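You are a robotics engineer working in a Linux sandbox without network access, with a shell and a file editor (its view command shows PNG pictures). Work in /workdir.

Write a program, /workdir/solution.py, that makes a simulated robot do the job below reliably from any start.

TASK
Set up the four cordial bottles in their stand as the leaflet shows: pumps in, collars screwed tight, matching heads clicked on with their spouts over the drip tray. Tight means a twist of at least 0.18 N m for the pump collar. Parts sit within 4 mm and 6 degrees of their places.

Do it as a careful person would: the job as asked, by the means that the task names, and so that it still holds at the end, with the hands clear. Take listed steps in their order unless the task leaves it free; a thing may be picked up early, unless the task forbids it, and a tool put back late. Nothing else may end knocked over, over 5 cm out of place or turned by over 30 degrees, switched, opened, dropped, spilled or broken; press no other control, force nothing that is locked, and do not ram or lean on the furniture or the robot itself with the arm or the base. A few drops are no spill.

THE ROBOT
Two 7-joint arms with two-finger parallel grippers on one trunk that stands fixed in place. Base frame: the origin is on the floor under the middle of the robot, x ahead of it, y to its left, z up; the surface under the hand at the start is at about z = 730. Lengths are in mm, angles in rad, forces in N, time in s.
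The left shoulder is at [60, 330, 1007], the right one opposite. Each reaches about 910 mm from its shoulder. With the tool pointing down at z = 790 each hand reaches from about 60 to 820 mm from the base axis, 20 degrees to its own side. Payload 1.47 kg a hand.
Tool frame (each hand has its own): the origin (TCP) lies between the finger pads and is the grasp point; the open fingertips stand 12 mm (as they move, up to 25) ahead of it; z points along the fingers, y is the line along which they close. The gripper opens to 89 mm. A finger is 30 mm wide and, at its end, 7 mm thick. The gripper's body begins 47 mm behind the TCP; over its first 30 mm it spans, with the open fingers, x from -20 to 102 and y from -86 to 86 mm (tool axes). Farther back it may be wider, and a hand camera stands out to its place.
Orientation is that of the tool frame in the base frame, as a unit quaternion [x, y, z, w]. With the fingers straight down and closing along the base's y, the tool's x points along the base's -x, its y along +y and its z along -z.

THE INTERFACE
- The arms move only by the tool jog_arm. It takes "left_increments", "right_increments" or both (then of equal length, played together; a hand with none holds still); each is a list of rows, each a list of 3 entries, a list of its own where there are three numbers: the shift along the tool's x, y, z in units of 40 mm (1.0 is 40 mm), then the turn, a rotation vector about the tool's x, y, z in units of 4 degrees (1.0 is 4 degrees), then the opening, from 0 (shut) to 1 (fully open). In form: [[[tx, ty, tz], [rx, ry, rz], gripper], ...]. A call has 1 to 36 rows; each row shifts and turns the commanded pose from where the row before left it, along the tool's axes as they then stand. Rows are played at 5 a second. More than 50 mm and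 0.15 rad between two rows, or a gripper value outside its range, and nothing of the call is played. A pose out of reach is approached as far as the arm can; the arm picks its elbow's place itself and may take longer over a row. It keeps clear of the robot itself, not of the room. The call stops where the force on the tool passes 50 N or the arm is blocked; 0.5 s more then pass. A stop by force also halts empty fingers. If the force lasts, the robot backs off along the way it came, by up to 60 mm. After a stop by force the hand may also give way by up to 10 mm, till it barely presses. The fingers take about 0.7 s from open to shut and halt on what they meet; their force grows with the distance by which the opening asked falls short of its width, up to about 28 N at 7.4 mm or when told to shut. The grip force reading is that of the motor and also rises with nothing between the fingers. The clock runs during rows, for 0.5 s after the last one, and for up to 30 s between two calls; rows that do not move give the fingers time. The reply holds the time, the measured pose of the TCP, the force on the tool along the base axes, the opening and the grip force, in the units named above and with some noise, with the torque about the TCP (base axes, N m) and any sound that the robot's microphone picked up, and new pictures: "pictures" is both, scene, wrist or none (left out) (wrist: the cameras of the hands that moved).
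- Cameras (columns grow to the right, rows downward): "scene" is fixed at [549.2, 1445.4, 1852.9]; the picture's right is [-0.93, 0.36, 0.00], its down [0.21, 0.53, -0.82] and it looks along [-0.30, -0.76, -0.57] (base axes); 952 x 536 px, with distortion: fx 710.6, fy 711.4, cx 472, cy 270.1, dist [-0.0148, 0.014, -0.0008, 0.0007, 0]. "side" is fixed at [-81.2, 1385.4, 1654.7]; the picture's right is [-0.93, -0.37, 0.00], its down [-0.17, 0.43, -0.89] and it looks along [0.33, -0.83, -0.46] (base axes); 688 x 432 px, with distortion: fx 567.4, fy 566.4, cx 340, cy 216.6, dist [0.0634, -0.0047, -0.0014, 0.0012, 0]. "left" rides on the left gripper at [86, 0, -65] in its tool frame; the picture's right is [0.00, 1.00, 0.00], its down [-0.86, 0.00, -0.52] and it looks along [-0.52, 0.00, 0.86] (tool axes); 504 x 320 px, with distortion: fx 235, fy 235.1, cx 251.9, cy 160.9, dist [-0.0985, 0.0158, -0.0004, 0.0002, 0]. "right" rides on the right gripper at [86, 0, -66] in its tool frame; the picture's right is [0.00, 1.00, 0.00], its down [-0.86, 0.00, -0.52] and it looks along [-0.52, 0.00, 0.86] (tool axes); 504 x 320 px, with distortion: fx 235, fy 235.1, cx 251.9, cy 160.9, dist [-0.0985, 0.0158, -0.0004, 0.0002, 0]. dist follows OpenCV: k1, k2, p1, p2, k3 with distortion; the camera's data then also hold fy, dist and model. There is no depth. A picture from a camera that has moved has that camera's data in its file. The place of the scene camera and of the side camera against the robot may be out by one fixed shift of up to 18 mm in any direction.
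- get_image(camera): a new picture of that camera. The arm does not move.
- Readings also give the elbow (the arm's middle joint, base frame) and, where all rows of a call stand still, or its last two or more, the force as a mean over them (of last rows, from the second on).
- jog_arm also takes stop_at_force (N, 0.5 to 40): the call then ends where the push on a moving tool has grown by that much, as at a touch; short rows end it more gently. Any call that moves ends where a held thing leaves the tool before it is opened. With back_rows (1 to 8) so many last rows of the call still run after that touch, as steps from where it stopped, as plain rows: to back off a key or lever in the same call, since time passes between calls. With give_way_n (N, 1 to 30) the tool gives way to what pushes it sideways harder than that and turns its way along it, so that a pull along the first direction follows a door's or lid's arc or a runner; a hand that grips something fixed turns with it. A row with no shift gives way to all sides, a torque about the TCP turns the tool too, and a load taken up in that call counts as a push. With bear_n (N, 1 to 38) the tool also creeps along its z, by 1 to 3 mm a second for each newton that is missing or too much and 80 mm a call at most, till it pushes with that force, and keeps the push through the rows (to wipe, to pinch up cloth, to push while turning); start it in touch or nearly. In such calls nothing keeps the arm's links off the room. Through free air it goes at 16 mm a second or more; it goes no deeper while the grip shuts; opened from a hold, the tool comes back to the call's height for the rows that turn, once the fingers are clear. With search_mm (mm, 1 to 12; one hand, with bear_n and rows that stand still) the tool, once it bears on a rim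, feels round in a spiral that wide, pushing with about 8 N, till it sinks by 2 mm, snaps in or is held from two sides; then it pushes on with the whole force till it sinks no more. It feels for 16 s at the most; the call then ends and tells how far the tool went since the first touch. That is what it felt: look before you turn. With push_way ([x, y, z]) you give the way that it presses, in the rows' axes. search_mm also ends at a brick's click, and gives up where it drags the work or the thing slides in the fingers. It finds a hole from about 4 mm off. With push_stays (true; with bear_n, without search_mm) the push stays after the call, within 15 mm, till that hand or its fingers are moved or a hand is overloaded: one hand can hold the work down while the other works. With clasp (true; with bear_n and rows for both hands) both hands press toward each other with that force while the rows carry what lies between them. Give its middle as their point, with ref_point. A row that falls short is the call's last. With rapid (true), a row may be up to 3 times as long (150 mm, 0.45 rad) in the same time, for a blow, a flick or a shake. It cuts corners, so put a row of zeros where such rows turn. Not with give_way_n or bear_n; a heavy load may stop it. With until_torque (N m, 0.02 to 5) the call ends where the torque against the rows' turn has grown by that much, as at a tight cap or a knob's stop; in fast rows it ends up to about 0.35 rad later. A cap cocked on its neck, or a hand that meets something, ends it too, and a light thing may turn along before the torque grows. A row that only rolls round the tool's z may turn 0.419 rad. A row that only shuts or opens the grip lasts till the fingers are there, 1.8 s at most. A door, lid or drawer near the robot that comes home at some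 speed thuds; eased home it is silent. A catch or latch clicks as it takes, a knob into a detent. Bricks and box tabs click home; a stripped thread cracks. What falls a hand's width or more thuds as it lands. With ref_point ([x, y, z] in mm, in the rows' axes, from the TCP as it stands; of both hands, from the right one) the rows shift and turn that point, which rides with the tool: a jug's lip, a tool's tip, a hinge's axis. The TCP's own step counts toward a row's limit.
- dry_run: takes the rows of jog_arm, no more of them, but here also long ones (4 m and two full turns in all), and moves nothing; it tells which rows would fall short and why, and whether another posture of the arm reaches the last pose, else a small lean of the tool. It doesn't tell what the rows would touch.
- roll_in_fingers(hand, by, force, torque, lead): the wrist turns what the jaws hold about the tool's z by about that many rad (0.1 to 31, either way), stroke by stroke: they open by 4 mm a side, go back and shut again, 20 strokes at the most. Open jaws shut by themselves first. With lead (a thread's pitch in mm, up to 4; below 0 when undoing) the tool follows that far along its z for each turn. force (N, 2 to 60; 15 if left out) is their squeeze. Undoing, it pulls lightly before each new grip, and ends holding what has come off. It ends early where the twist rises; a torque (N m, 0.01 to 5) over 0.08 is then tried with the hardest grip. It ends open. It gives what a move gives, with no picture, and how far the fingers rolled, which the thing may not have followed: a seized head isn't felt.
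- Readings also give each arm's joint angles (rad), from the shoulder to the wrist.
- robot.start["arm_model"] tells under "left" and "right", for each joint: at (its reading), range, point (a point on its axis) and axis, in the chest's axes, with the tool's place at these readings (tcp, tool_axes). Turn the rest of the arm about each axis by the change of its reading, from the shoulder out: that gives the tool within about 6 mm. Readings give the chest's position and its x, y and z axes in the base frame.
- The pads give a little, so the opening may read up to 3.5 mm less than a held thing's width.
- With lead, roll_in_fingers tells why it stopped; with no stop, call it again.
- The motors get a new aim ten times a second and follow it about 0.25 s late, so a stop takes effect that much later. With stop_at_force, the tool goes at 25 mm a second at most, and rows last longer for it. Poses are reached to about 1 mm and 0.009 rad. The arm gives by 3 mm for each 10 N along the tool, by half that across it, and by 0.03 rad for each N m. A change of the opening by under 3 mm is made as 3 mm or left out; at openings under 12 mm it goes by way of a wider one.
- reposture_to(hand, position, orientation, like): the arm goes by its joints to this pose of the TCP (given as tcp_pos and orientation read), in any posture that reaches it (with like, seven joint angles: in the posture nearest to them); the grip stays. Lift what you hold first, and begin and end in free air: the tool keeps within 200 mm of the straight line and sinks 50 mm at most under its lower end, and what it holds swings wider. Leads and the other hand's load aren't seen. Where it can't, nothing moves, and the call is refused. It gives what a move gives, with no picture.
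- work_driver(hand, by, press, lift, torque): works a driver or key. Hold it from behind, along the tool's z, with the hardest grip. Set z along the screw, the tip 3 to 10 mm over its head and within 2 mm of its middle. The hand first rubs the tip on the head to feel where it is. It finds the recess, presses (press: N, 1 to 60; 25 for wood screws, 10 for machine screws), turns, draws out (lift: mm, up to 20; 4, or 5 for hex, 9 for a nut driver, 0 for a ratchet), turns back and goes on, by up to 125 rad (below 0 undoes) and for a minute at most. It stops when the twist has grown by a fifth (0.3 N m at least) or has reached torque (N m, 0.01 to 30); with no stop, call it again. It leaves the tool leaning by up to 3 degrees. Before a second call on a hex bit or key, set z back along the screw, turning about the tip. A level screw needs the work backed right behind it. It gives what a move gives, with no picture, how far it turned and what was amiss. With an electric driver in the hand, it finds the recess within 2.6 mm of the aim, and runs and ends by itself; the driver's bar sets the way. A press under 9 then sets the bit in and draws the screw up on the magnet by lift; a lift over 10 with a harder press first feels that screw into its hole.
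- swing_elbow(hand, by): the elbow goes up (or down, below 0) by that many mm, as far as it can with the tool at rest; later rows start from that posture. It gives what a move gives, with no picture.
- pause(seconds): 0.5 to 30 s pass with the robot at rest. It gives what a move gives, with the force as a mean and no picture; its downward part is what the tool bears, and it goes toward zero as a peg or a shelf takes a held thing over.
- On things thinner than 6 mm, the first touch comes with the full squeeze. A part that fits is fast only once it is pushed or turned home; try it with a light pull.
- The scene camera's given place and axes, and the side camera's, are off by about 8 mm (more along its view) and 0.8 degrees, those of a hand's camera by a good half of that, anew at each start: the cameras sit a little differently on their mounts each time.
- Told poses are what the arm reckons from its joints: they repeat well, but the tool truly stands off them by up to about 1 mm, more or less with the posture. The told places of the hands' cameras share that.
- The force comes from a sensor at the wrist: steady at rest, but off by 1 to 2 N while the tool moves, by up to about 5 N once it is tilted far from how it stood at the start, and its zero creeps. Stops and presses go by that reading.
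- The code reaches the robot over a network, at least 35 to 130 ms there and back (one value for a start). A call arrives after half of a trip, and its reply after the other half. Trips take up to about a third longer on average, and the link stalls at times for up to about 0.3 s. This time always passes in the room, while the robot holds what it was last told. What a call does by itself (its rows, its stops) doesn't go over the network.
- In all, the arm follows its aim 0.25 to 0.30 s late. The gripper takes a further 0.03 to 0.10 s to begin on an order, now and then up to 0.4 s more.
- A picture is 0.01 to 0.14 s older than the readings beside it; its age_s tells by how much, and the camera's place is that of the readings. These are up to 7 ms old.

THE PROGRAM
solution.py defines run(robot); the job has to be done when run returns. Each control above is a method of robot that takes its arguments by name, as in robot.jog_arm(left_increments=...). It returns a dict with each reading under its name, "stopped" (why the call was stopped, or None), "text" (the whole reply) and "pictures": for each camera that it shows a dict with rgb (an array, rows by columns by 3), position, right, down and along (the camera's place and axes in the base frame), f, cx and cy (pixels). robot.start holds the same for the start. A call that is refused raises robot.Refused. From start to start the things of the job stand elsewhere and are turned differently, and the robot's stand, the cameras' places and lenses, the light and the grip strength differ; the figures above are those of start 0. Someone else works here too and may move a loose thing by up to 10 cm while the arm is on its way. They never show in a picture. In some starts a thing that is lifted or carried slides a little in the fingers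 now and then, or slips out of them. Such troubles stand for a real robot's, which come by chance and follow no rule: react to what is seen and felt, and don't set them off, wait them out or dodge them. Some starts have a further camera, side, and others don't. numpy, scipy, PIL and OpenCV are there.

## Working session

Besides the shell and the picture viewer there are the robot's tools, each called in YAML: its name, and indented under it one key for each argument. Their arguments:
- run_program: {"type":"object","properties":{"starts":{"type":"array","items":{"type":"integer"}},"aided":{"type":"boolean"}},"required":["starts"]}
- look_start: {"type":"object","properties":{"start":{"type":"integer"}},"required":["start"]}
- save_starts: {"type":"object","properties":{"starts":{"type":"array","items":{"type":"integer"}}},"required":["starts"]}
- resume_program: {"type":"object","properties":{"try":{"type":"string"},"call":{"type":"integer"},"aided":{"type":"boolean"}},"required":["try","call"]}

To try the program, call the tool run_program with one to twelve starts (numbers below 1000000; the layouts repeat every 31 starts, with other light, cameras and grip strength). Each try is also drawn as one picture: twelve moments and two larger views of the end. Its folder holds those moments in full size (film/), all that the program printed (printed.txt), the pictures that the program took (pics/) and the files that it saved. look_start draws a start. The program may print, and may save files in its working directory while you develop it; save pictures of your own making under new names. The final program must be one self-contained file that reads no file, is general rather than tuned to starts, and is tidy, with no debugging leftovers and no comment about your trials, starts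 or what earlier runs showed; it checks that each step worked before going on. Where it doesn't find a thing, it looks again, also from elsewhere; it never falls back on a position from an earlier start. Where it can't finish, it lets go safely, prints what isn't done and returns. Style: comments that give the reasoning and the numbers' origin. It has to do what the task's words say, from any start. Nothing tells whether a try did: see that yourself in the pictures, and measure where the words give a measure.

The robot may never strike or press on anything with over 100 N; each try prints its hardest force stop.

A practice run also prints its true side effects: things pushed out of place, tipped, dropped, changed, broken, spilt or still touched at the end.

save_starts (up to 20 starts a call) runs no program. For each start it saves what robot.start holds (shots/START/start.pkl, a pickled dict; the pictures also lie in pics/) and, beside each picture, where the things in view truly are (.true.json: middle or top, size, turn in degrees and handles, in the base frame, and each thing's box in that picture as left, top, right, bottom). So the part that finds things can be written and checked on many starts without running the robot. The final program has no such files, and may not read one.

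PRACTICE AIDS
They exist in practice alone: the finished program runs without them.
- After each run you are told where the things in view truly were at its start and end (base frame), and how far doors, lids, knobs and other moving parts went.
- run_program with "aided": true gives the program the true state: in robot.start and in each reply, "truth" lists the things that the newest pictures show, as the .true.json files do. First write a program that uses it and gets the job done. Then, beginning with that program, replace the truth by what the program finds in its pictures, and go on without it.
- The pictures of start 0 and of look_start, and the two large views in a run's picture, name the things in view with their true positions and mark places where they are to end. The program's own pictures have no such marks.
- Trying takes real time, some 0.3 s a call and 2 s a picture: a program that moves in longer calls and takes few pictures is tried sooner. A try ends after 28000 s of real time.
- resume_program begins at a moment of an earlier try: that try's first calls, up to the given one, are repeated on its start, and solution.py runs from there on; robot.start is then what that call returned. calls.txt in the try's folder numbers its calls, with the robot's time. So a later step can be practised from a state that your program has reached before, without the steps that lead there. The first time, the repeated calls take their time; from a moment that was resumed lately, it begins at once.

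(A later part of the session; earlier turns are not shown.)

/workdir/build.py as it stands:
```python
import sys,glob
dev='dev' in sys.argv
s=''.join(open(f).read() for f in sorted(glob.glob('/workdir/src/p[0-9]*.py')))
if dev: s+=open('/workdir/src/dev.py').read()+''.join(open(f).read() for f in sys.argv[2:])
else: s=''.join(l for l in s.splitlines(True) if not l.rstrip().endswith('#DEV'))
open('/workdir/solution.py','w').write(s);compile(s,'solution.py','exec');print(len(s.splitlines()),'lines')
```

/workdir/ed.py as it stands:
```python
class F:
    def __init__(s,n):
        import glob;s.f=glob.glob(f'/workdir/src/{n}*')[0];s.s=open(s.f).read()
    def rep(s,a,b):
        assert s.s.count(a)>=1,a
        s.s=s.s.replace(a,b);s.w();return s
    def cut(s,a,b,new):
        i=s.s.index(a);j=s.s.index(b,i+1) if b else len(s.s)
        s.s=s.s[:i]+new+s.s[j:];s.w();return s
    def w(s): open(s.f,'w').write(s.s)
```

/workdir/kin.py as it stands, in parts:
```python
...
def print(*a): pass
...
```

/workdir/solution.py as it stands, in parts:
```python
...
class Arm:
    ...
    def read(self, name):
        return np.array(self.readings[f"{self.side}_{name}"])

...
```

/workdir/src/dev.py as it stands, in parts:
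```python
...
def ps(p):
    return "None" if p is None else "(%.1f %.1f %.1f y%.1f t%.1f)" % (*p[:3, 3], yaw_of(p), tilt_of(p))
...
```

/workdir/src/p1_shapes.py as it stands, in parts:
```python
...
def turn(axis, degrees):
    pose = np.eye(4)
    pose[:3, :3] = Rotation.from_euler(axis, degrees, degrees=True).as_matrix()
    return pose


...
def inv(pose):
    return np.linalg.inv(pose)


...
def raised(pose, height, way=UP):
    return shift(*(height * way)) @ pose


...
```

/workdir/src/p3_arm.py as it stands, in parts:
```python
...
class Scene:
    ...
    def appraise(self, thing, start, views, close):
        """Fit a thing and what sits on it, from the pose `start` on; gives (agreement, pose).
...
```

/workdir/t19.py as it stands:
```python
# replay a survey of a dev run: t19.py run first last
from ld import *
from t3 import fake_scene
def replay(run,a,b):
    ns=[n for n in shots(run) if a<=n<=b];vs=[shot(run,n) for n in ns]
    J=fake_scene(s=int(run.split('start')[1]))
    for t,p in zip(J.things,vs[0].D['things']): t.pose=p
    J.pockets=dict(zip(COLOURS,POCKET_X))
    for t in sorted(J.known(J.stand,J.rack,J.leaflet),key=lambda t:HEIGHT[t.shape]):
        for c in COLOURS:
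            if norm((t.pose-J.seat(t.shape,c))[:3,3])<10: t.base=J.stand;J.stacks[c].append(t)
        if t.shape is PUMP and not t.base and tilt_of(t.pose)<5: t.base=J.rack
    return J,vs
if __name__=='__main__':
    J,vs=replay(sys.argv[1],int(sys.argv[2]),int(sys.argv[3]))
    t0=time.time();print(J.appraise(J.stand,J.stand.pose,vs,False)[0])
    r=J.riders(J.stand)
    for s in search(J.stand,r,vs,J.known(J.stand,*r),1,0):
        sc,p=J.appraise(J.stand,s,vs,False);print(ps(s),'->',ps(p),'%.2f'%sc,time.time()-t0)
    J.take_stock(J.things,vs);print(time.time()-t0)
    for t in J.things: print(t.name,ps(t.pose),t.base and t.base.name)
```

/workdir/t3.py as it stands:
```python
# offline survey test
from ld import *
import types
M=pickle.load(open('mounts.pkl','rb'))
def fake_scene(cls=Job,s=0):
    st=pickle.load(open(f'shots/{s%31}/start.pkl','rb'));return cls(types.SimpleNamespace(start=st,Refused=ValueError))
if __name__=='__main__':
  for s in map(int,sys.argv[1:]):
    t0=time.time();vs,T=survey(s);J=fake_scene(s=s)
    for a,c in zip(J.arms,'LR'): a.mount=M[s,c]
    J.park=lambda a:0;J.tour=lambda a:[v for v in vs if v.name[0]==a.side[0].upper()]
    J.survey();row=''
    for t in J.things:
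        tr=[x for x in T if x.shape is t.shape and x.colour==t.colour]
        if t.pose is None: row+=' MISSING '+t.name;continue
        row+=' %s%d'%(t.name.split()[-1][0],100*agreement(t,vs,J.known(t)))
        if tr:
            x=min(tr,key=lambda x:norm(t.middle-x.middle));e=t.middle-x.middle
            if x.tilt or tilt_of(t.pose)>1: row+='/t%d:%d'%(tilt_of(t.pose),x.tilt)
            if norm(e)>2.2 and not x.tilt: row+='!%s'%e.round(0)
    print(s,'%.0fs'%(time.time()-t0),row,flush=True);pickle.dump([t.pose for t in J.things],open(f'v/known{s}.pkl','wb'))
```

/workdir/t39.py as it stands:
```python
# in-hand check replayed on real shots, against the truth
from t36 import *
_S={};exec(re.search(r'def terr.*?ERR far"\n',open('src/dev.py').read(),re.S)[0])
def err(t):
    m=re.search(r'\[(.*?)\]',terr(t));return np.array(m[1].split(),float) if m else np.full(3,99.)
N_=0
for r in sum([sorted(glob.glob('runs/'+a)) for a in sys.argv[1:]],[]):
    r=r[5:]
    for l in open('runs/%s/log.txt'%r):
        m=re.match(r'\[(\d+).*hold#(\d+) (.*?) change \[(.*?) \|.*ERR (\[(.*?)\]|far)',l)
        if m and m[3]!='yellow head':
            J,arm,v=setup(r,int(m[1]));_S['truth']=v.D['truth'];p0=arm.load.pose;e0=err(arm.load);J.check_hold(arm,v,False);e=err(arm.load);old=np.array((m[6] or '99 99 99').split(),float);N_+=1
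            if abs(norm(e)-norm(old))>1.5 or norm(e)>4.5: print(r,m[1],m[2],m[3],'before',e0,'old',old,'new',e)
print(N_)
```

```bash
cd /workdir && cp -r src src_bak_025 && python3 - <<'EOF'
from ed import F
F('p3').rep('''        cases += [(0.15, (2, 0.2, 2, 0, 0.1, 0.1), raised(frame, far, out) @ turn("y", swivel) @ inv(arm.grasp.frame))
                  for far in (0, -5) for swivel in (0, -12, 12) if pressed]
''','''        swivels = [(0.22, 0, angle) for angle in (-36, -24, -12, 12, 24, 36)]
        swivels += [(0.15, far, angle) for far in (0, -5) for angle in (0, -12, 12) if pressed]
        cases += [(doubt, (2, 0.2, 2, 0, 0.1, 0.1), raised(frame, far, out) @ turn("y", angle) @ inv(arm.grasp.frame))
                  for doubt, far, angle in swivels]
''').rep("swivel once it has been `pressed` on something.","swivel, above all once `pressed` on something.")
EOF
(timeout 560 python3 t39.py '025_*' 2>&1 | cut -c1-170 | tail -30) & (timeout 560 python3 t39.py '024_start2[123]*' 2>&1 | cut -c1-170 | tail -30); wait
```

```text
025_start200 83 18 red bottle before [-0.6 -0.7  4.2] old [-4.  -1.7  3.4] new [-2.4 -1.2 -2. ]
025_start203 618 220 red head before [2.5 0.2 0.5] old [2.3 0.3 1.2] new [ 0.5 -0.3  0.1]
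025_start203 628 225 red head before [-0.1 -0.4  2.4] old [-0.1 -0.4  2.4] new [ 0.4  0.1 -0.1]
025_start207 161 25 red bottle before [ 1.2  0.3 21.6] old [ 0.2  0.5 21.6] new [-0.4  0.   1.2]
025_start207 166 26 red bottle before [-0.2  0.5 21.9] old [-0.2  1.4 21.9] new [-0.2  1.4 21.9]
025_start207 169 28 red bottle before [ 0.3  1.3 20.8] old [ 0.2  1.5 20.8] new [ 0.   2.7 -1.2]
025_start207 175 30 red bottle before [ 0.5  0.4 20.7] old [ 0.4  1.  20.7] new [ 0.4  1.  -1.2]
025_start207 178 32 red bottle before [-0.3  0.8 21.6] old [-0.3  1.2 27.8] new [-0.4  1.3 -0.4]
025_start207 180 34 red bottle before [-0.3  0.8 27.1] old [-0.4  0.8 27.1] new [-0.3  0.7 -1. ]
025_start207 187 36 red bottle before [ 0.4  0.7 27.4] old [ 0.3  0.8 27.4] new [ 0.4  0.5 -0.9]
025_start207 190 38 red bottle before [-0.6 -0.1 26.5] old [-0.5  0.4 26.5] new [-0.5  0.4 26.5]
025_start207 192 40 red bottle before [ 0.4 -1.4 25.9] old [ 0.4 -1.4 25.9] new [ 0.7 -0.6 17.7]
025_start207 194 42 red bottle before [ 0.4  0.8 18.1] old [ 0.3  0.5 18.1] new [ 0.3  0.3 12.7]
025_start207 204 44 red bottle before [-0.5  0.4 10.6] old [-0.5  0.4 10.6] new [-0.5  0.4 10.6]
025_start207 301 71 pump before [ 0.6  0.1 -0.2] old [0.6 0.1 1.9] new [ 0.3 -0.2 -0.2]
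025_start207 320 83 pump before [-0.6  0.   0.2] old [0.  0.3 2.4] new [-0.6  0.   0.2]
025_start234 472 171 collar before [-4.3  1.7  3.1] old [-4.3  1.7  3.1] new [-0.6 -0.6 -0.5]
025_start234 475 172 collar before [1.9 3.  4.8] old [1.9 3.  4.8] new [1.9 3.  4.8]
025_start234 478 176 collar before [0.5 0.3 5.3] old [0.5 0.3 5.3] new [0.5 0.3 5.3]
025_start234 484 180 collar before [2.3 2.9 4.4] old [2.3 2.9 4.4] new [2.3 2.9 4.4]
025_start234 487 184 collar before [1.4 0.  5.3] old [1.4 0.  5.3] new [1.4 0.  5.3]
025_start234 496 188 collar before [1.8 3.  4.7] old [1.8 3.  4.7] new [1.8 3.  4.7]
025_start234 499 192 collar before [0.9 0.7 5.4] old [0.9 0.7 5.4] new [0.9 0.7 5.4]
025_start234 508 196 collar before [1.1 0.7 5.1] old [1.1 0.7 5.1] new [1.1 0.7 5.1]
025_start234 594 225 teal head before [-0.2  0.1  3.4] old [-0.4  0.3  0.9] new [ 0.5 -1.5  2.9]
025_start238 234 45 pump before [-0.5  0.4 -0.3] old [-0.6  0.4 -0.3] new [-0.6  0.4  2.2]
025_start239 170 62 pump before [-1.   0.4 -0. ] old [-0.8 -0.  -2. ] new [-0.6 -0.5 -7.7]
025_start239 190 73 pump before [-0.6  0.1 -0.4] old [-1.1  0.1 -2.5] new [-0.   0.3 -0.4]
379
024_start220 88 20 red bottle before [-0.1 -0.1  3.5] old [0.1 1.4 3.5] new [0.1 0.7 2. ]
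024_start220 91 22 red bottle before [0.6 1.5 3.3] old [0.7 1.6 3.3] new [0.6 0.9 1.9]
024_start224 132 38 pump before [ 0.2 -0.2  1.6] old [ 0.9 -0.5  3.4] new [ 0.2 -0.2  1.6]
024_start226 419 179 green head before [ 3.3 -0.8  0.8] old [ 3.  -0.5  3.5] new [ 3.  -0.5  3.5]
024_start239 197 73 pump before [-0.1  0.9 -0.4] old [-0.9  0.8 -2.6] new [ 0.4  1.  -0.4]
024_start239 303 114 collar before [99. 99. 99.] old [99. 99. 99.] new [99. 99. 99.]
024_start239 308 115 collar before [99. 99. 99.] old [99. 99. 99.] new [99. 99. 99.]
024_start239 311 119 collar before [99. 99. 99.] old [99. 99. 99.] new [99. 99. 99.]
024_start239 452 161 collar before [99. 99. 99.] old [99. 99. 99.] new [99. 99. 99.]
024_start239 457 162 collar before [99. 99. 99.] old [99. 99. 99.] new [99. 99. 99.]
024_start239 460 166 collar before [99. 99. 99.] old [99. 99. 99.] new [99. 99. 99.]
024_start239 499 183 collar before [ 1.  -5.4 -1. ] old [ 0.6 -3.2 -1.6] new [ 1.9 -8.1  0.7]
024_start239 694 251 green head before [-0.9  0.5 -0.7] old [-1.5 -0.  -2.4] new [-0.6  0.5 -0.7]
478
```

```bash
cd /workdir && cat > t41.py <<'EOF'
from t19 import *
J,vs=replay('025_start234',466,468)
for c in J.collars:
    if c.pose is not None and not c.base:
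        print(ps(c.pose),end=' -> ')
        for v in (vs[:1],vs):
            s,p=J.appraise(c,c.pose,v,True);print('%.2f'%s,ps(p),end=' | ')
        print()
EOF
(python3 t41.py; timeout 500 python3 t3.py 4 7 3 18) & (timeout 500 python3 t3.py 22 26 17 9 21); wait
```

```text
(685.1 -147.7 742.1 y-13.5 t43.5) -> 0.44 (686.2 -148.1 730.0 y-15.4 t0.0) | 0.46 (681.1 -145.2 736.0 y-15.1 t0.0) | 
22 56s  s55 r65 l56 b64 b67 b66 b56 p52 p49 p48 p46 h57 h54/t180:180 h60 h56 c50 c49/t14:15 c49 c47
4 55s  s58 r69 l48 b65 b68 b69 b63 p64 p63 p59 p57 h62 h60/t18:18 h67 h53 c55 c55 c54 c52/t13:12
7 54s  s56 r74 l60 b57 b61/t10:11 b71 b62 p63 p61 p58 p56 h39 h55/t26:30 h65 h56 c57 c57 c51 c49
26 57s  s57 r62 l39 b59 b58 b70 b59 p58 p56 p55 p56 h60 h58 h58/t180:180 h61 c58/t16:15 c50 c50 c47
3 54s  s50 r71 l54 b59 b58 b67 b54 p58 p58 p57 p57 h56 h66/t180:180 h66 h55 c53/t10:11 c52 c51 c48/t13:11
17 55s  s57 r68 l54 b65 b68 b63 b61 p59 p56 p55 p52 h63 h58 h65 h50 c59 c58 c59 c58
18 55s  s55 r58 l40 b62/t10:11 b60 b61 b61 p57 p57 p57 p56 h53 h58 h64 h60 c49 c49 c49 c48
9 55s  s55 r62 l48 b63 b70 b48/t89:90 b64 p61 p58 p58 p57 h61 h60 h67 h57 c57/t18:17 c58/t19:17 c56 c47
21 55s  s54 r74 l56 b45/t89:90 b60 b66 b55 p59 p55 p56 p52 h53 h58 h65 h56 c59 c57 c56 c56/t10:12
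```

```bash
cd /workdir; python3 build.py && python3 -c "import ast;ast.parse(open('solution.py').read())" && grep -n -E "DEV|log\(|dev_" solution.py | grep -v np.log
```

```text
1821 lines
```

run_program:
  starts: [247,248,249,250,251,252,253,254,255,256,257,258]

```text
start 247: the program ran to its end; ended at 1221 s after 574 calls; force stops 0; side effects: none; picture: runs/027_start247/film.png
truly, at the start (base frame, mm): bottle stand middle [459.0, -22.0, 758.0], turned 9.0 degrees; cordial bottle middle [523.0, 448.0, 807.0], turned -30.0 degrees; pump middle [600.0, -187.0, 825.0], turned -90.0 degrees; cordial bottle middle [461.0, 261.0, 807.0], turned 26.0 degrees; pump middle [600.0, -249.0, 825.0], turned -90.0 degrees; cordial bottle middle [379.0, 389.0, 807.0], turned -1.0 degrees; pump middle [600.0, -311.0, 825.0], turned -90.0 degrees; cordial bottle middle [350.0, 243.0, 807.0], turned 107.0 degrees; pump middle [600.0, -373.0, 825.0], turned -90.0 degrees; pump collar middle [456.0, -305.0, 745.0], turned 115.0 degrees; pump head middle [383.0, -252.0, 748.0], turned -124.0 degrees; pump collar middle [486.0, -240.0, 745.0], turned -124.0 degrees; pump head middle [402.0, -379.0, 748.0], turned -90.0 degrees; pump collar middle [527.0, -324.0, 745.0], turned 110.0 degrees; pump head middle [358.0, -156.0, 748.0], turned 120.0 degrees; pump collar middle [520.0, -418.0, 745.0], turned -17.0 degrees
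truly, at the end (base frame, mm): bottle stand middle [459.0, -22.0, 758.0], turned 9.0 degrees; cordial bottle middle [351.0, -11.0, 817.0], turned -83.0 degrees; pump middle [489.0, 10.0, 847.0], turned -73.0 degrees; cordial bottle middle [420.0, 0.0, 817.0], turned 7.0 degrees; pump middle [558.0, 21.0, 847.0], turned -74.0 degrees; cordial bottle middle [489.0, 10.0, 817.0], turned 8.0 degrees; pump middle [351.0, -10.0, 847.0], turned -45.0 degrees; cordial bottle middle [559.0, 21.0, 817.0], turned 7.0 degrees; pump middle [421.0, 0.0, 847.0], turned -60.0 degrees; pump collar middle [420.0, 0.0, 883.0], turned 177.0 degrees; pump head middle [354.0, -33.0, 929.0], turned 9.0 degrees; pump collar middle [489.0, 10.0, 883.0], turned -121.0 degrees; pump head middle [424.0, -23.0, 929.0], turned 8.0 degrees; pump collar middle [559.0, 21.0, 883.0], turned -114.0 degrees; pump head middle [492.0, -12.0, 929.0], turned 9.0 degrees; pump collar middle [351.0, -11.0, 883.0], turned 46.0 degrees
Looking round again: the collar is not where it was.

start 248: the program ran to its end; ended at 1145 s after 574 calls; force stops 0; side effects: none; picture: runs/027_start248/film.png
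truly, at the start (base frame, mm): bottle stand middle [488.0, -45.0, 758.0], turned -13.0 degrees; cordial bottle middle [527.0, 360.0, 807.0], turned -141.0 degrees; pump middle [583.0, -250.0, 825.0], turned -92.0 degrees; cordial bottle middle [431.0, 285.0, 807.0], turned -170.0 degrees; pump middle [582.0, -312.0, 825.0], turned -92.0 degrees; cordial bottle middle [508.0, 178.0, 807.0], turned 94.0 degrees; pump middle [580.0, -374.0, 825.0], turned -92.0 degrees; cordial bottle middle [400.0, 176.0, 807.0], turned -80.0 degrees; pump middle [578.0, -436.0, 825.0], turned -92.0 degrees; pump collar middle [628.0, -333.0, 744.0], turned 82.0 degrees; pump head middle [429.0, -353.0, 748.0], turned -159.0 degrees; pump collar middle [519.0, -361.0, 745.0], turned -86.0 degrees; pump head middle [369.0, -480.0, 748.0], turned -56.0 degrees; pump collar middle [439.0, -192.0, 744.0], turned 173.0 degrees; pump head middle [356.0, -255.0, 748.0], turned 105.0 degrees; pump collar middle [462.0, -445.0, 745.0], turned -17.0 degrees
truly, at the end (base frame, mm): bottle stand middle [488.0, -44.0, 758.0], turned -13.0 degrees; cordial bottle middle [393.0, 7.0, 817.0], turned 166.0 degrees; pump middle [529.0, -26.0, 847.0], turned -76.0 degrees; cordial bottle middle [461.0, -10.0, 817.0], turned 165.0 degrees; pump middle [461.0, -9.0, 847.0], turned -60.0 degrees; cordial bottle middle [529.0, -26.0, 817.0], turned 75.0 degrees; pump middle [393.0, 6.0, 847.0], turned -30.0 degrees; cordial bottle middle [597.0, -42.0, 817.0], turned -105.0 degrees; pump middle [597.0, -41.0, 847.0], turned -65.0 degrees; pump collar middle [393.0, 7.0, 883.0], turned 141.0 degrees; pump head middle [387.0, -16.0, 928.0], turned -13.0 degrees; pump collar middle [461.0, -10.0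, 883.0], turned 89.0 degrees; pump head middle [455.0, -31.0, 929.0], turned -13.0 degrees; pump collar middle [529.0, -26.0, 883.0], turned 137.0 degrees; pump head middle [524.0, -48.0, 929.0], turned -13.0 degrees; pump collar middle [597.0, -42.0, 883.0], turned 38.0 degrees

start 249: the program ran to its end; ended at 1070 s after 540 calls; force stops 0; side effects: none; picture: runs/027_start249/film.png
truly, at the start (base frame, mm): bottle stand middle [563.0, -51.0, 758.0], turned -16.0 degrees; cordial bottle middle [629.0, 335.0, 807.0], turned -74.0 degrees; pump middle [700.0, -237.0, 825.0], turned -90.0 degrees; cordial bottle middle [501.0, 324.0, 807.0], turned 83.0 degrees; pump middle [700.0, -299.0, 825.0], turned -90.0 degrees; cordial bottle middle [531.0, 193.0, 807.0], turned 143.0 degrees; pump middle [700.0, -361.0, 825.0], turned -90.0 degrees; cordial bottle middle [443.0, 221.0, 807.0], turned 64.0 degrees; pump middle [700.0, -423.0, 825.0], turned -90.0 degrees; pump collar middle [628.0, -210.0, 745.0], turned -70.0 degrees; pump head middle [502.0, -297.0, 748.0], turned -90.0 degrees; pump collar middle [571.0, -348.0, 745.0], turned -83.0 degrees; pump head middle [482.0, -484.0, 748.0], turned -2.0 degrees; pump collar middle [426.0, -292.0, 743.0], turned 86.0 degrees; pump head middle [601.0, -284.0, 748.0], turned -73.0 degrees; pump collar middle [675.0, -480.0, 743.0], turned 77.0 degrees
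truly, at the end (base frame, mm): bottle stand middle [563.0, -51.0, 758.0], turned -16.0 degrees; cordial bottle middle [470.0, 4.0, 817.0], turned -107.0 degrees; pump middle [672.0, -53.0, 847.0], turned -80.0 degrees; cordial bottle middle [537.0, -15.0, 817.0], turned 72.0 degrees; pump middle [470.0, 4.0, 847.0], turned -65.0 degrees; cordial bottle middle [604.0, -34.0, 817.0], turned 163.0 degrees; pump middle [537.0, -15.0, 847.0], turned -57.0 degrees; cordial bottle middle [672.0, -53.0, 817.0], turned -18.0 degrees; pump middle [604.0, -35.0, 847.0], turned -53.0 degrees; pump collar middle [604.0, -34.0, 883.0], turned -91.0 degrees; pump head middle [464.0, -18.0, 930.0], turned -16.0 degrees; pump collar middle [672.0, -53.0, 883.0], turned -30.0 degrees; pump head middle [531.0, -37.0, 929.0], turned -16.0 degrees; pump collar middle [537.0, -15.0, 883.0], turned 96.0 degrees; pump head middle [598.0, -56.0, 929.0], turned -16.0 degrees; pump collar middle [470.0, 4.0, 883.0], turned -140.0 degrees

start 250: the program ran to its end; ended at 1231 s after 593 calls; force stops 0; side effects: none; picture: runs/027_start250/film.png
truly, at the start (base frame, mm): bottle stand middle [529.0, 97.0, 758.0], turned -177.0 degrees; cordial bottle middle [602.0, 491.0, 807.0], turned -90.0 degrees; pump middle [650.0, -87.0, 825.0], turned -90.0 degrees; cordial bottle middle [398.0, 314.0, 807.0], turned -144.0 degrees; pump middle [650.0, -149.0, 825.0], turned -90.0 degrees; cordial bottle middle [579.0, 400.0, 807.0], turned -171.0 degrees; pump middle [650.0, -211.0, 825.0], turned -90.0 degrees; cordial bottle middle [481.0, 435.0, 807.0], turned 30.0 degrees; pump middle [650.0, -273.0, 825.0], turned -90.0 degrees; pump collar middle [438.0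, -13.0, 739.0], turned 95.0 degrees; pump head middle [475.0, -149.0, 748.0], turned -136.0 degrees; pump collar middle [605.0, -112.0, 745.0], turned -93.0 degrees; pump head middle [490.0, -305.0, 748.0], turned 81.0 degrees; pump collar middle [569.0, -45.0, 745.0], turned -41.0 degrees; pump head middle [378.0, -34.0, 742.0], turned -8.0 degrees; pump collar middle [591.0, -323.0, 745.0], turned 1.0 degrees
truly, at the end (base frame, mm): bottle stand middle [529.0, 97.0, 758.0], turned -177.0 degrees; cordial bottle middle [635.0, 75.0, 817.0], turned -89.0 degrees; pump middle [425.0, 64.0, 847.0], turned -85.0 degrees; cordial bottle middle [566.0, 71.0, 817.0], turned -178.0 degrees; pump middle [496.0, 68.0, 847.0], turned -57.0 degrees; cordial bottle middle [496.0, 68.0, 817.0], turned -178.0 degrees; pump middle [636.0, 74.0, 847.0], turned -61.0 degrees; cordial bottle middle [426.0, 64.0, 817.0], turned 1.0 degrees; pump middle [566.0, 71.0, 847.0], turned -59.0 degrees; pump collar middle [426.0, 64.0, 883.0], turned 108.0 degrees; pump head middle [635.0, 97.0, 929.0], turned -177.0 degrees; pump collar middle [496.0, 68.0, 883.0], turned -35.0 degrees; pump head middle [565.0, 93.0, 929.0], turned -177.0 degrees; pump collar middle [635.0, 75.0, 883.0], turned 1.0 degrees; pump head middle [495.0, 90.0, 929.0], turned -177.0 degrees; pump collar middle [566.0, 71.0, 883.0], turned 117.0 degrees
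Looking round again: the yellow head is not where it was.

start 251: the program ran to its end; ended at 1350 s after 653 calls; force stops 0; side effects: none; picture: runs/027_start251/film.png
truly, at the start (base frame, mm): bottle stand middle [620.0, -19.0, 758.0], turned -94.0 degrees; cordial bottle middle [645.0, 342.0, 807.0], turned -93.0 degrees; pump middle [700.0, -237.0, 825.0], turned -90.0 degrees; cordial bottle middle [437.0, 314.0, 807.0], turned 59.0 degrees; pump middle [700.0, -299.0, 825.0], turned -90.0 degrees; cordial bottle middle [566.0, 209.0, 807.0], turned -128.0 degrees; pump middle [700.0, -361.0, 825.0], turned -90.0 degrees; cordial bottle middle [470.0, 224.0, 807.0], turned -120.0 degrees; pump middle [700.0, -423.0, 825.0], turned -90.0 degrees; pump collar middle [559.0, -218.0, 745.0], turned -90.0 degrees; pump head middle [648.0, -254.0, 748.0], turned 157.0 degrees; pump collar middle [454.0, -363.0, 745.0], turned -129.0 degrees; pump head middle [422.0, -511.0, 742.0], turned 65.0 degrees; pump collar middle [446.0, -180.0, 743.0], turned -125.0 degrees; pump head middle [533.0, -431.0, 748.0], turned -46.0 degrees; pump collar middle [732.0, -483.0, 743.0], turned -175.0 degrees
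truly, at the end (base frame, mm): bottle stand middle [620.0, -19.0, 758.0], turned -94.0 degrees; cordial bottle middle [654.0, 84.0, 817.0], turned -95.0 degrees; pump middle [649.0, 14.0, 847.0], turned -64.0 degrees; cordial bottle middle [649.0, 14.0, 817.0], turned -5.0 degrees; pump middle [641.0, -126.0, 847.0], turned -72.0 degrees; cordial bottle middle [645.0, -55.0, 817.0], turned -95.0 degrees; pump middle [645.0, -56.0, 847.0], turned -55.0 degrees; cordial bottle middle [641.0, -126.0, 817.0], turned -96.0 degrees; pump middle [653.0, 84.0, 847.0], turned -42.0 degrees; pump collar middle [654.0, 84.0, 883.0], turned -71.0 degrees; pump head middle [631.0, 85.0, 929.0], turned -93.0 degrees; pump collar middle [649.0, 14.0, 883.0], turned -110.0 degrees; pump head middle [626.0, 16.0, 929.0], turned -94.0 degrees; pump collar middle [645.0, -55.0, 883.0], turned 165.0 degrees; pump head middle [622.0, -54.0, 929.0], turned -94.0 degrees; pump collar middle [641.0, -126.0, 883.0], turned 134.0 degrees

start 252: the program ran to its end; ended at 1153 s after 563 calls; force stops 0; side effects: none; picture: runs/027_start252/film.png
truly, at the start (base frame, mm): bottle stand middle [597.0, 137.0, 758.0], turned -86.0 degrees; cordial bottle middle [589.0, 485.0, 807.0], turned 179.0 degrees; pump middle [689.0, -89.0, 825.0], turned -92.0 degrees; cordial bottle middle [497.0, 478.0, 807.0], turned -48.0 degrees; pump middle [686.0, -151.0, 825.0], turned -92.0 degrees; cordial bottle middle [621.0, 341.0, 807.0], turned 121.0 degrees; pump middle [683.0, -213.0, 825.0], turned -92.0 degrees; cordial bottle middle [483.0, 381.0, 807.0], turned 87.0 degrees; pump middle [681.0, -275.0, 825.0], turned -92.0 degrees; pump collar middle [600.0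, -91.0, 745.0], turned 86.0 degrees; pump head middle [428.0, -122.0, 748.0], turned -101.0 degrees; pump collar middle [571.0, -155.0, 745.0], turned -126.0 degrees; pump head middle [492.0, -303.0, 752.0], turned -176.0 degrees; pump collar middle [571.0, -241.0, 745.0], turned 26.0 degrees; pump head middle [471.0, -51.0, 748.0], turned -166.0 degrees; pump collar middle [585.0, -330.0, 743.0], turned 23.0 degrees
truly, at the end (base frame, mm): bottle stand middle [597.0, 137.0, 758.0], turned -86.0 degrees; cordial bottle middle [618.0, 244.0, 817.0], turned -178.0 degrees; pump middle [617.0, 244.0, 847.0], turned -83.0 degrees; cordial bottle middle [622.0, 174.0, 817.0], turned -177.0 degrees; pump middle [630.0, 35.0, 847.0], turned -66.0 degrees; cordial bottle middle [626.0, 104.0, 817.0], turned 2.0 degrees; pump middle [627.0, 104.0, 847.0], turned -67.0 degrees; cordial bottle middle [631.0, 34.0, 817.0], turned 2.0 degrees; pump middle [622.0, 174.0, 847.0], turned -66.0 degrees; pump collar middle [622.0, 174.0, 883.0], turned 25.0 degrees; pump head middle [595.0, 243.0, 929.0], turned -86.0 degrees; pump collar middle [618.0, 244.0, 883.0], turned -99.0 degrees; pump head middle [599.0, 173.0, 929.0], turned -87.0 degrees; pump collar middle [626.0, 104.0, 883.0], turned 39.0 degrees; pump head middle [604.0, 102.0, 929.0], turned -86.0 degrees; pump collar middle [631.0, 34.0, 883.0], turned 157.0 degrees

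start 253: the program ran to its end; ended at 1191 s after 572 calls; force stops 0; side effects: none; picture: runs/027_start253/film.png
truly, at the start (base frame, mm): bottle stand middle [633.0, 128.0, 758.0], turned -94.0 degrees; cordial bottle middle [622.0, 487.0, 807.0], turned 94.0 degrees; pump middle [700.0, -93.0, 825.0], turned -89.0 degrees; cordial bottle middle [503.0, 366.0, 807.0], turned 71.0 degrees; pump middle [701.0, -155.0, 825.0], turned -89.0 degrees; cordial bottle middle [610.0, 349.0, 807.0], turned -45.0 degrees; pump middle [702.0, -216.0, 825.0], turned -89.0 degrees; cordial bottle middle [445.0, 445.0, 807.0], turned -92.0 degrees; pump middle [703.0, -278.0, 825.0], turned -89.0 degrees; pump collar middle [506.0, -96.0, 745.0], turned -4.0 degrees; pump head middle [493.0, -151.0, 748.0], turned 97.0 degrees; pump collar middle [601.0, -153.0, 745.0], turned -89.0 degrees; pump head middle [473.0, -323.0, 748.0], turned 48.0 degrees; pump collar middle [602.0, -221.0, 745.0], turned -89.0 degrees; pump head middle [468.0, 0.0, 742.0], turned -137.0 degrees; pump collar middle [592.0, -302.0, 745.0], turned -67.0 degrees
truly, at the end (base frame, mm): bottle stand middle [633.0, 128.0, 758.0], turned -94.0 degrees; cordial bottle middle [667.0, 231.0, 817.0], turned 84.0 degrees; pump middle [668.0, 230.0, 847.0], turned -78.0 degrees; cordial bottle middle [663.0, 161.0, 817.0], turned -5.0 degrees; pump middle [658.0, 91.0, 847.0], turned -55.0 degrees; cordial bottle middle [658.0, 91.0, 817.0], turned 175.0 degrees; pump middle [663.0, 160.0, 847.0], turned -48.0 degrees; cordial bottle middle [653.0, 21.0, 817.0], turned 174.0 degrees; pump middle [653.0, 21.0, 847.0], turned -77.0 degrees; pump collar middle [667.0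, 231.0, 883.0], turned 31.0 degrees; pump head middle [645.0, 232.0, 929.0], turned -93.0 degrees; pump collar middle [658.0, 91.0, 883.0], turned -69.0 degrees; pump head middle [640.0, 162.0, 930.0], turned -93.0 degrees; pump collar middle [663.0, 161.0, 883.0], turned -72.0 degrees; pump head middle [635.0, 93.0, 929.0], turned -94.0 degrees; pump collar middle [653.0, 21.0, 883.0], turned -49.0 degrees

start 254: the program ran to its end; ended at 1417 s after 668 calls; force stops 0; side effects: none; picture: runs/027_start254/film.png
truly, at the start (base frame, mm): bottle stand middle [521.0, 111.0, 758.0], turned -173.0 degrees; cordial bottle middle [591.0, 417.0, 807.0], turned -134.0 degrees; pump middle [650.0, -137.0, 825.0], turned -90.0 degrees; cordial bottle middle [452.0, 494.0, 807.0], turned -118.0 degrees; pump middle [650.0, -199.0, 825.0], turned -90.0 degrees; cordial bottle middle [576.0, 294.0, 807.0], turned -41.0 degrees; pump middle [650.0, -261.0, 825.0], turned -90.0 degrees; cordial bottle middle [454.0, 405.0, 807.0], turned 95.0 degrees; pump middle [650.0, -323.0, 825.0], turned -90.0 degrees; pump collar middle [447.0, -79.0, 743.0], turned -126.0 degrees; pump head middle [516.0, -226.0, 748.0], turned -176.0 degrees; pump collar middle [704.0, -223.0, 743.0], turned -44.0 degrees; pump head middle [514.0, -333.0, 748.0], turned -116.0 degrees; pump collar middle [596.0, -265.0, 745.0], turned -5.0 degrees; pump head middle [452.0, -131.0, 748.0], turned -90.0 degrees; pump collar middle [657.0, -383.0, 743.0], turned -27.0 degrees
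truly, at the end (base frame, mm): bottle stand middle [521.0, 112.0, 758.0], turned -173.0 degrees; cordial bottle middle [629.0, 97.0, 817.0], turned -175.0 degrees; pump middle [490.0, 80.0, 847.0], turned -56.0 degrees; cordial bottle middle [560.0, 90.0, 817.0], turned -173.0 degrees; pump middle [629.0, 97.0, 847.0], turned -59.0 degrees; cordial bottle middle [490.0, 80.0, 817.0], turned 5.0 degrees; pump middle [560.0, 89.0, 847.0], turned -56.0 degrees; cordial bottle middle [420.0, 72.0, 817.0], turned 95.0 degrees; pump middle [420.0, 73.0, 847.0], turned -54.0 degrees; pump collar middle [629.0, 97.0, 883.0], turned -168.0 degrees; pump head middle [626.0, 120.0, 929.0], turned -173.0 degrees; pump collar middle [560.0, 90.0, 883.0], turned -26.0 degrees; pump head middle [557.0, 111.0, 929.0], turned -173.0 degrees; pump collar middle [490.0, 80.0, 883.0], turned 57.0 degrees; pump head middle [488.0, 102.0, 929.0], turned -173.0 degrees; pump collar middle [420.0, 72.0, 883.0], turned 95.0 degrees
Looking round again: the collar is not where it was.

start 255: the program ran to its end; ended at 4106 s after 1574 calls; force stops 0; side effects: none; picture: runs/027_start255/film.png
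truly, at the start (base frame, mm): bottle stand middle [586.0, 208.0, 758.0], turned 173.0 degrees; cordial bottle middle [629.0, 555.0, 807.0], turned -116.0 degrees; pump middle [688.0, -90.0, 825.0], turned -90.0 degrees; cordial bottle middle [425.0, 378.0, 805.0], turned 149.0 degrees; pump middle [689.0, -152.0, 825.0], turned -90.0 degrees; cordial bottle middle [614.0, 430.0, 807.0], turned -58.0 degrees; pump middle [689.0, -214.0, 825.0], turned -90.0 degrees; cordial bottle middle [482.0, 483.0, 807.0], turned -98.0 degrees; pump middle [689.0, -276.0, 825.0], turned -90.0 degrees; pump collar middle [497.0, -165.0, 745.0], turned 32.0 degrees; pump head middle [473.0, -12.0, 742.0], turned -95.0 degrees; pump collar middle [616.0, -158.0, 745.0], turned 101.0 degrees; pump head middle [519.0, -321.0, 743.0], turned -124.0 degrees; pump collar middle [637.0, -88.0, 745.0], turned 81.0 degrees; pump head middle [457.0, -85.0, 748.0], turned 47.0 degrees; pump collar middle [441.0, -281.0, 745.0], turned 73.0 degrees
truly, at the end (base frame, mm): bottle stand middle [587.0, 208.0, 758.0], turned 173.0 degrees; cordial bottle middle [688.0, 167.0, 817.0], turned 170.0 degrees; pump middle [688.0, 167.0, 847.0], turned -70.0 degrees; cordial bottle middle [618.0, 176.0, 817.0], turned 170.0 degrees; pump middle [481.0, 194.0, 847.0], turned -35.0 degrees; cordial bottle middle [549.0, 185.0, 817.0], turned -100.0 degrees; pump middle [618.0, 176.0, 847.0], turned -70.0 degrees; cordial bottle middle [479.0, 194.0, 817.0], turned -98.0 degrees; pump middle [549.0, 185.0, 847.0], turned -32.0 degrees; pump collar middle [688.0, 167.0, 883.0], turned 62.0 degrees; pump head middle [473.0, -12.0, 742.0], turned -95.0 degrees; pump collar middle [549.0, 185.0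, 883.0], turned -123.0 degrees; pump head middle [513.0, -325.0, 743.0], turned -112.0 degrees; pump collar middle [618.0, 176.0, 883.0], turned 93.0 degrees; pump head middle [419.0, -85.0, 748.0], turned 47.0 degrees; pump collar middle [580.0, 159.0, 878.0], turned 26.0 degrees
Looking round again: the collar has slipped out of the fingers.
Looking round again: the collar is not where it was.
Looking round again: there is no place to set the collar down.
Looking round again: there is no place to set the collar down.
Looking round again: there is no place to set the collar down.
Looking round again: there is no place to set the collar down.
Looking round again: there is no place to set the collar down.
Looking round again: there is no place to set the collar down.
Looking round again: there is no place to set the collar down.
Looking round again: the collar has slipped out of the fingers.
Looking round again: no collar is to be seen.
Looking round again: no collar is to be seen.
Looking round again: no collar is to be seen.
Looking round again: no collar is to be seen.
Looking round again: no collar is to be seen.
Looking round again: no collar is to be seen.
Looking round again: no collar is to be seen.
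Looking round again: no collar is to be seen.
Looking round again: no collar is to be seen.
Looking round again: no collar is to be seen.
Looking round again: no collar is to be seen.
Looking round again: no collar is to be seen.
Looking round again: no collar is to be seen.
Looking round again: no collar is to be seen.
Looking round again: no collar is to be seen.
Not done at the yellow bottle: the collar is not in place.
Not done at the yellow bottle: the collar is not tight.
Not done at the teal bottle: the head is not in place.
Not done at the teal bottle: the head is not clicked on.
Not done at the red bottle: the head is not in place.
Not done at the red bottle: the head is not clicked on.
Not done at the green bottle: the head is not in place.
Not done at the green bottle: the head is not clicked on.
Not done at the yellow bottle: the head is not in place.
Not done at the yellow bottle: the head is not clicked on.

start 256: the program ran to its end; ended at 1211 s after 579 calls; force stops 0; side effects: none; picture: runs/027_start256/film.png
truly, at the start (base frame, mm): bottle stand middle [508.0, 86.0, 758.0], turned -97.0 degrees; cordial bottle middle [530.0, 486.0, 807.0], turned -45.0 degrees; pump middle [600.0, -137.0, 825.0], turned -90.0 degrees; cordial bottle middle [536.0, 345.0, 807.0], turned -96.0 degrees; pump middle [600.0, -199.0, 825.0], turned -90.0 degrees; cordial bottle middle [350.0, 441.0, 807.0], turned -63.0 degrees; pump middle [600.0, -261.0, 825.0], turned -90.0 degrees; cordial bottle middle [363.0, 279.0, 807.0], turned 64.0 degrees; pump middle [600.0, -323.0, 825.0], turned -90.0 degrees; pump collar middle [332.0, -310.0, 744.0], turned 171.0 degrees; pump head middle [349.0, -81.0, 742.0], turned -85.0 degrees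; pump collar middle [533.0, -178.0, 745.0], turned 75.0 degrees; pump head middle [418.0, -333.0, 748.0], turned -113.0 degrees; pump collar middle [469.0, -226.0, 745.0], turned 136.0 degrees; pump head middle [390.0, -158.0, 748.0], turned -15.0 degrees; pump collar middle [495.0, -357.0, 745.0], turned 85.0 degrees
truly, at the end (base frame, mm): bottle stand middle [508.0, 86.0, 758.0], turned -98.0 degrees; cordial bottle middle [549.0, 186.0, 817.0], turned -99.0 degrees; pump middle [521.0, -22.0, 847.0], turned -63.0 degrees; cordial bottle middle [540.0, 118.0, 817.0], turned 172.0 degrees; pump middle [540.0, 118.0, 847.0], turned -65.0 degrees; cordial bottle middle [531.0, 48.0, 817.0], turned 171.0 degrees; pump middle [549.0, 186.0, 847.0], turned -57.0 degrees; cordial bottle middle [522.0, -22.0, 817.0], turned 81.0 degrees; pump middle [531.0, 48.0, 847.0], turned -55.0 degrees; pump collar middle [531.0, 48.0, 883.0], turned -83.0 degrees; pump head middle [526.0, 189.0, 929.0], turned -97.0 degrees; pump collar middle [522.0, -22.0, 883.0], turned -179.0 degrees; pump head middle [517.0, 121.0, 929.0], turned -98.0 degrees; pump collar middle [549.0, 186.0, 883.0], turned 167.0 degrees; pump head middle [508.0, 51.0, 929.0], turned -97.0 degrees; pump collar middle [540.0, 118.0, 883.0], turned 148.0 degrees

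start 257: the program ran to its end; ended at 1187 s after 575 calls; force stops 0; side effects: none; picture: runs/027_start257/film.png
truly, at the start (base frame, mm): bottle stand middle [524.0, 28.0, 758.0], turned -87.0 degrees; cordial bottle middle [499.0, 349.0, 807.0], turned 122.0 degrees; pump middle [600.0, -187.0, 825.0], turned -90.0 degrees; cordial bottle middle [381.0, 365.0, 807.0], turned -60.0 degrees; pump middle [600.0, -249.0, 825.0], turned -90.0 degrees; cordial bottle middle [395.0, 127.0, 756.0], turned -82.0 degrees; pump middle [600.0, -311.0, 825.0], turned -90.0 degrees; cordial bottle middle [484.0, 264.0, 807.0], turned 146.0 degrees; pump middle [600.0, -373.0, 825.0], turned -90.0 degrees; pump collar middle [415.0, -364.0, 745.0], turned -103.0 degrees; pump head middle [379.0, -221.0, 748.0], turned -172.0 degrees; pump collar middle [507.0, -171.0, 745.0], turned -150.0 degrees; pump head middle [554.0, -362.0, 748.0], turned 174.0 degrees; pump collar middle [336.0, -364.0, 744.0], turned -123.0 degrees; pump head middle [393.0, -133.0, 748.0], turned -136.0 degrees; pump collar middle [452.0, -424.0, 744.0], turned -166.0 degrees
truly, at the end (base frame, mm): bottle stand middle [524.0, 28.0, 758.0], turned -87.0 degrees; cordial bottle middle [547.0, 134.0, 817.0], turned 91.0 degrees; pump middle [550.0, 64.0, 847.0], turned -74.0 degrees; cordial bottle middle [550.0, 65.0, 817.0], turned 180.0 degrees; pump middle [546.0, 135.0, 847.0], turned -48.0 degrees; cordial bottle middle [553.0, -6.0, 817.0], turned -88.0 degrees; pump middle [557.0, -75.0, 847.0], turned -59.0 degrees; cordial bottle middle [557.0, -75.0, 817.0], turned 91.0 degrees; pump middle [553.0, -5.0, 847.0], turned -48.0 degrees; pump collar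 middle [547.0, 134.0, 883.0], turned -106.0 degrees; pump head middle [524.0, 134.0, 929.0], turned -87.0 degrees; pump collar middle [550.0, 65.0, 883.0], turned -50.0 degrees; pump head middle [528.0, 63.0, 929.0], turned -87.0 degrees; pump collar middle [557.0, -75.0, 883.0], turned -35.0 degrees; pump head middle [531.0, -6.0, 929.0], turned -87.0 degrees; pump collar middle [553.0, -6.0, 883.0], turned -77.0 degrees

start 258: the program ran to its end; ended at 1507 s after 722 calls; force stops 0; side effects: none; picture: runs/027_start258/film.png
truly, at the start (base frame, mm): bottle stand middle [642.0, 35.0, 758.0], turned -84.0 degrees; cordial bottle middle [449.0, 440.0, 807.0], turned -7.0 degrees; pump middle [700.0, -187.0, 825.0], turned -90.0 degrees; cordial bottle middle [529.0, 433.0, 807.0], turned -130.0 degrees; pump middle [700.0, -249.0, 825.0], turned -90.0 degrees; cordial bottle middle [614.0, 273.0, 807.0], turned -89.0 degrees; pump middle [700.0, -311.0, 825.0], turned -90.0 degrees; cordial bottle middle [455.0, 306.0, 807.0], turned -157.0 degrees; pump middle [700.0, -373.0, 825.0], turned -90.0 degrees; pump collar middle [755.0, -318.0, 743.0], turned 64.0 degrees; pump head middle [499.0, -265.0, 748.0], turned 141.0 degrees; pump collar middle [656.0, -188.0, 745.0], turned 92.0 degrees; pump head middle [442.0, -413.0, 748.0], turned -96.0 degrees; pump collar middle [627.0, -354.0, 745.0], turned -169.0 degrees; pump head middle [425.0, -204.0, 742.0], turned -9.0 degrees; pump collar middle [584.0, -426.0, 744.0], turned 177.0 degrees
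truly, at the end (base frame, mm): bottle stand middle [631.0, 51.0, 758.0], turned -84.0 degrees; cordial bottle middle [647.0, 158.0, 817.0], turned 4.0 degrees; pump middle [647.0, 158.0, 847.0], turned -67.0 degrees; cordial bottle middle [654.0, 89.0, 817.0], turned 94.0 degrees; pump middle [654.0, 89.0, 847.0], turned -65.0 degrees; cordial bottle middle [662.0, 19.0, 817.0], turned -175.0 degrees; pump middle [670.0, -50.0, 847.0], turned -87.0 degrees; cordial bottle middle [669.0, -50.0, 817.0], turned 94.0 degrees; pump middle [662.0, 19.0, 847.0], turned -29.0 degrees; pump collar middle [669.0, -50.0, 883.0], turned 81.0 degrees; pump head middle [624.0, 156.0, 929.0], turned -84.0 degrees; pump collar middle [662.0, 19.0, 883.0], turned 91.0 degrees; pump head middle [632.0, 87.0, 929.0], turned -84.0 degrees; pump collar middle [647.0, 158.0, 883.0], turned -126.0 degrees; pump head middle [640.0, 17.0, 929.0], turned -84.0 degrees; pump collar middle [654.0, 89.0, 883.0], turned -78.0 degrees
Looking round again: the collar is not where it was.
```

View /workdir/runs/027_start255/film.png

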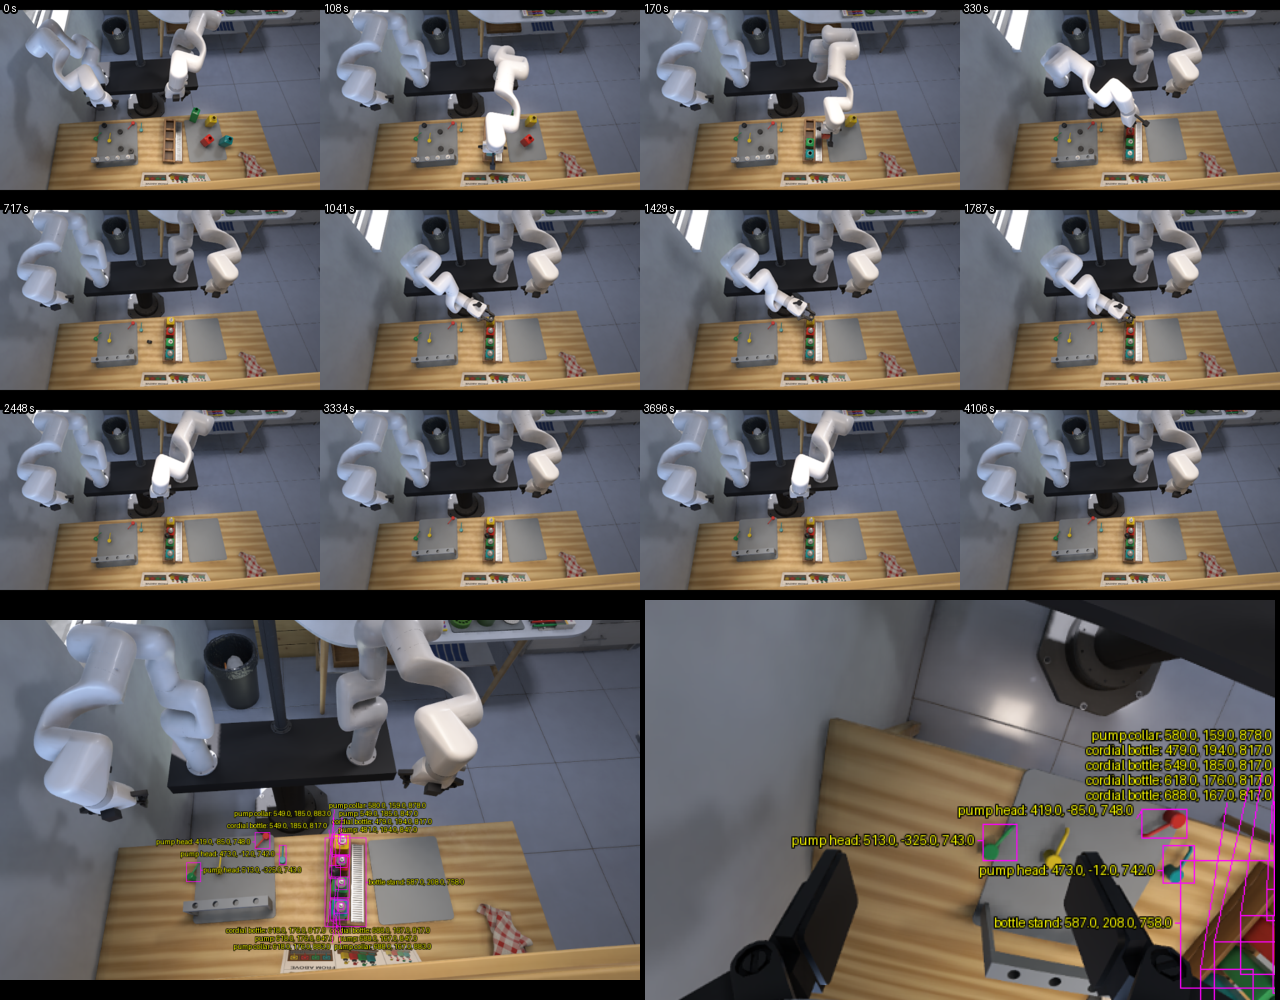

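```bash
cd /workdir; ls runs/027_start255/pics | wc -l; ls runs/027_start255/pics | head -4; sed -n 1,3p runs/027_start255/calls.txt | cut -c1-200; grep -n -i -E "left the tool|slip" runs/027_start255/calls.txt | cut -c1-200 | head
```

```text
872
000_left.json
000_left.png
000_right.json
000_right.png
1 3.8 s reposture_to
2 7.4 s reposture_to
3 9.3 s reposture_to
```

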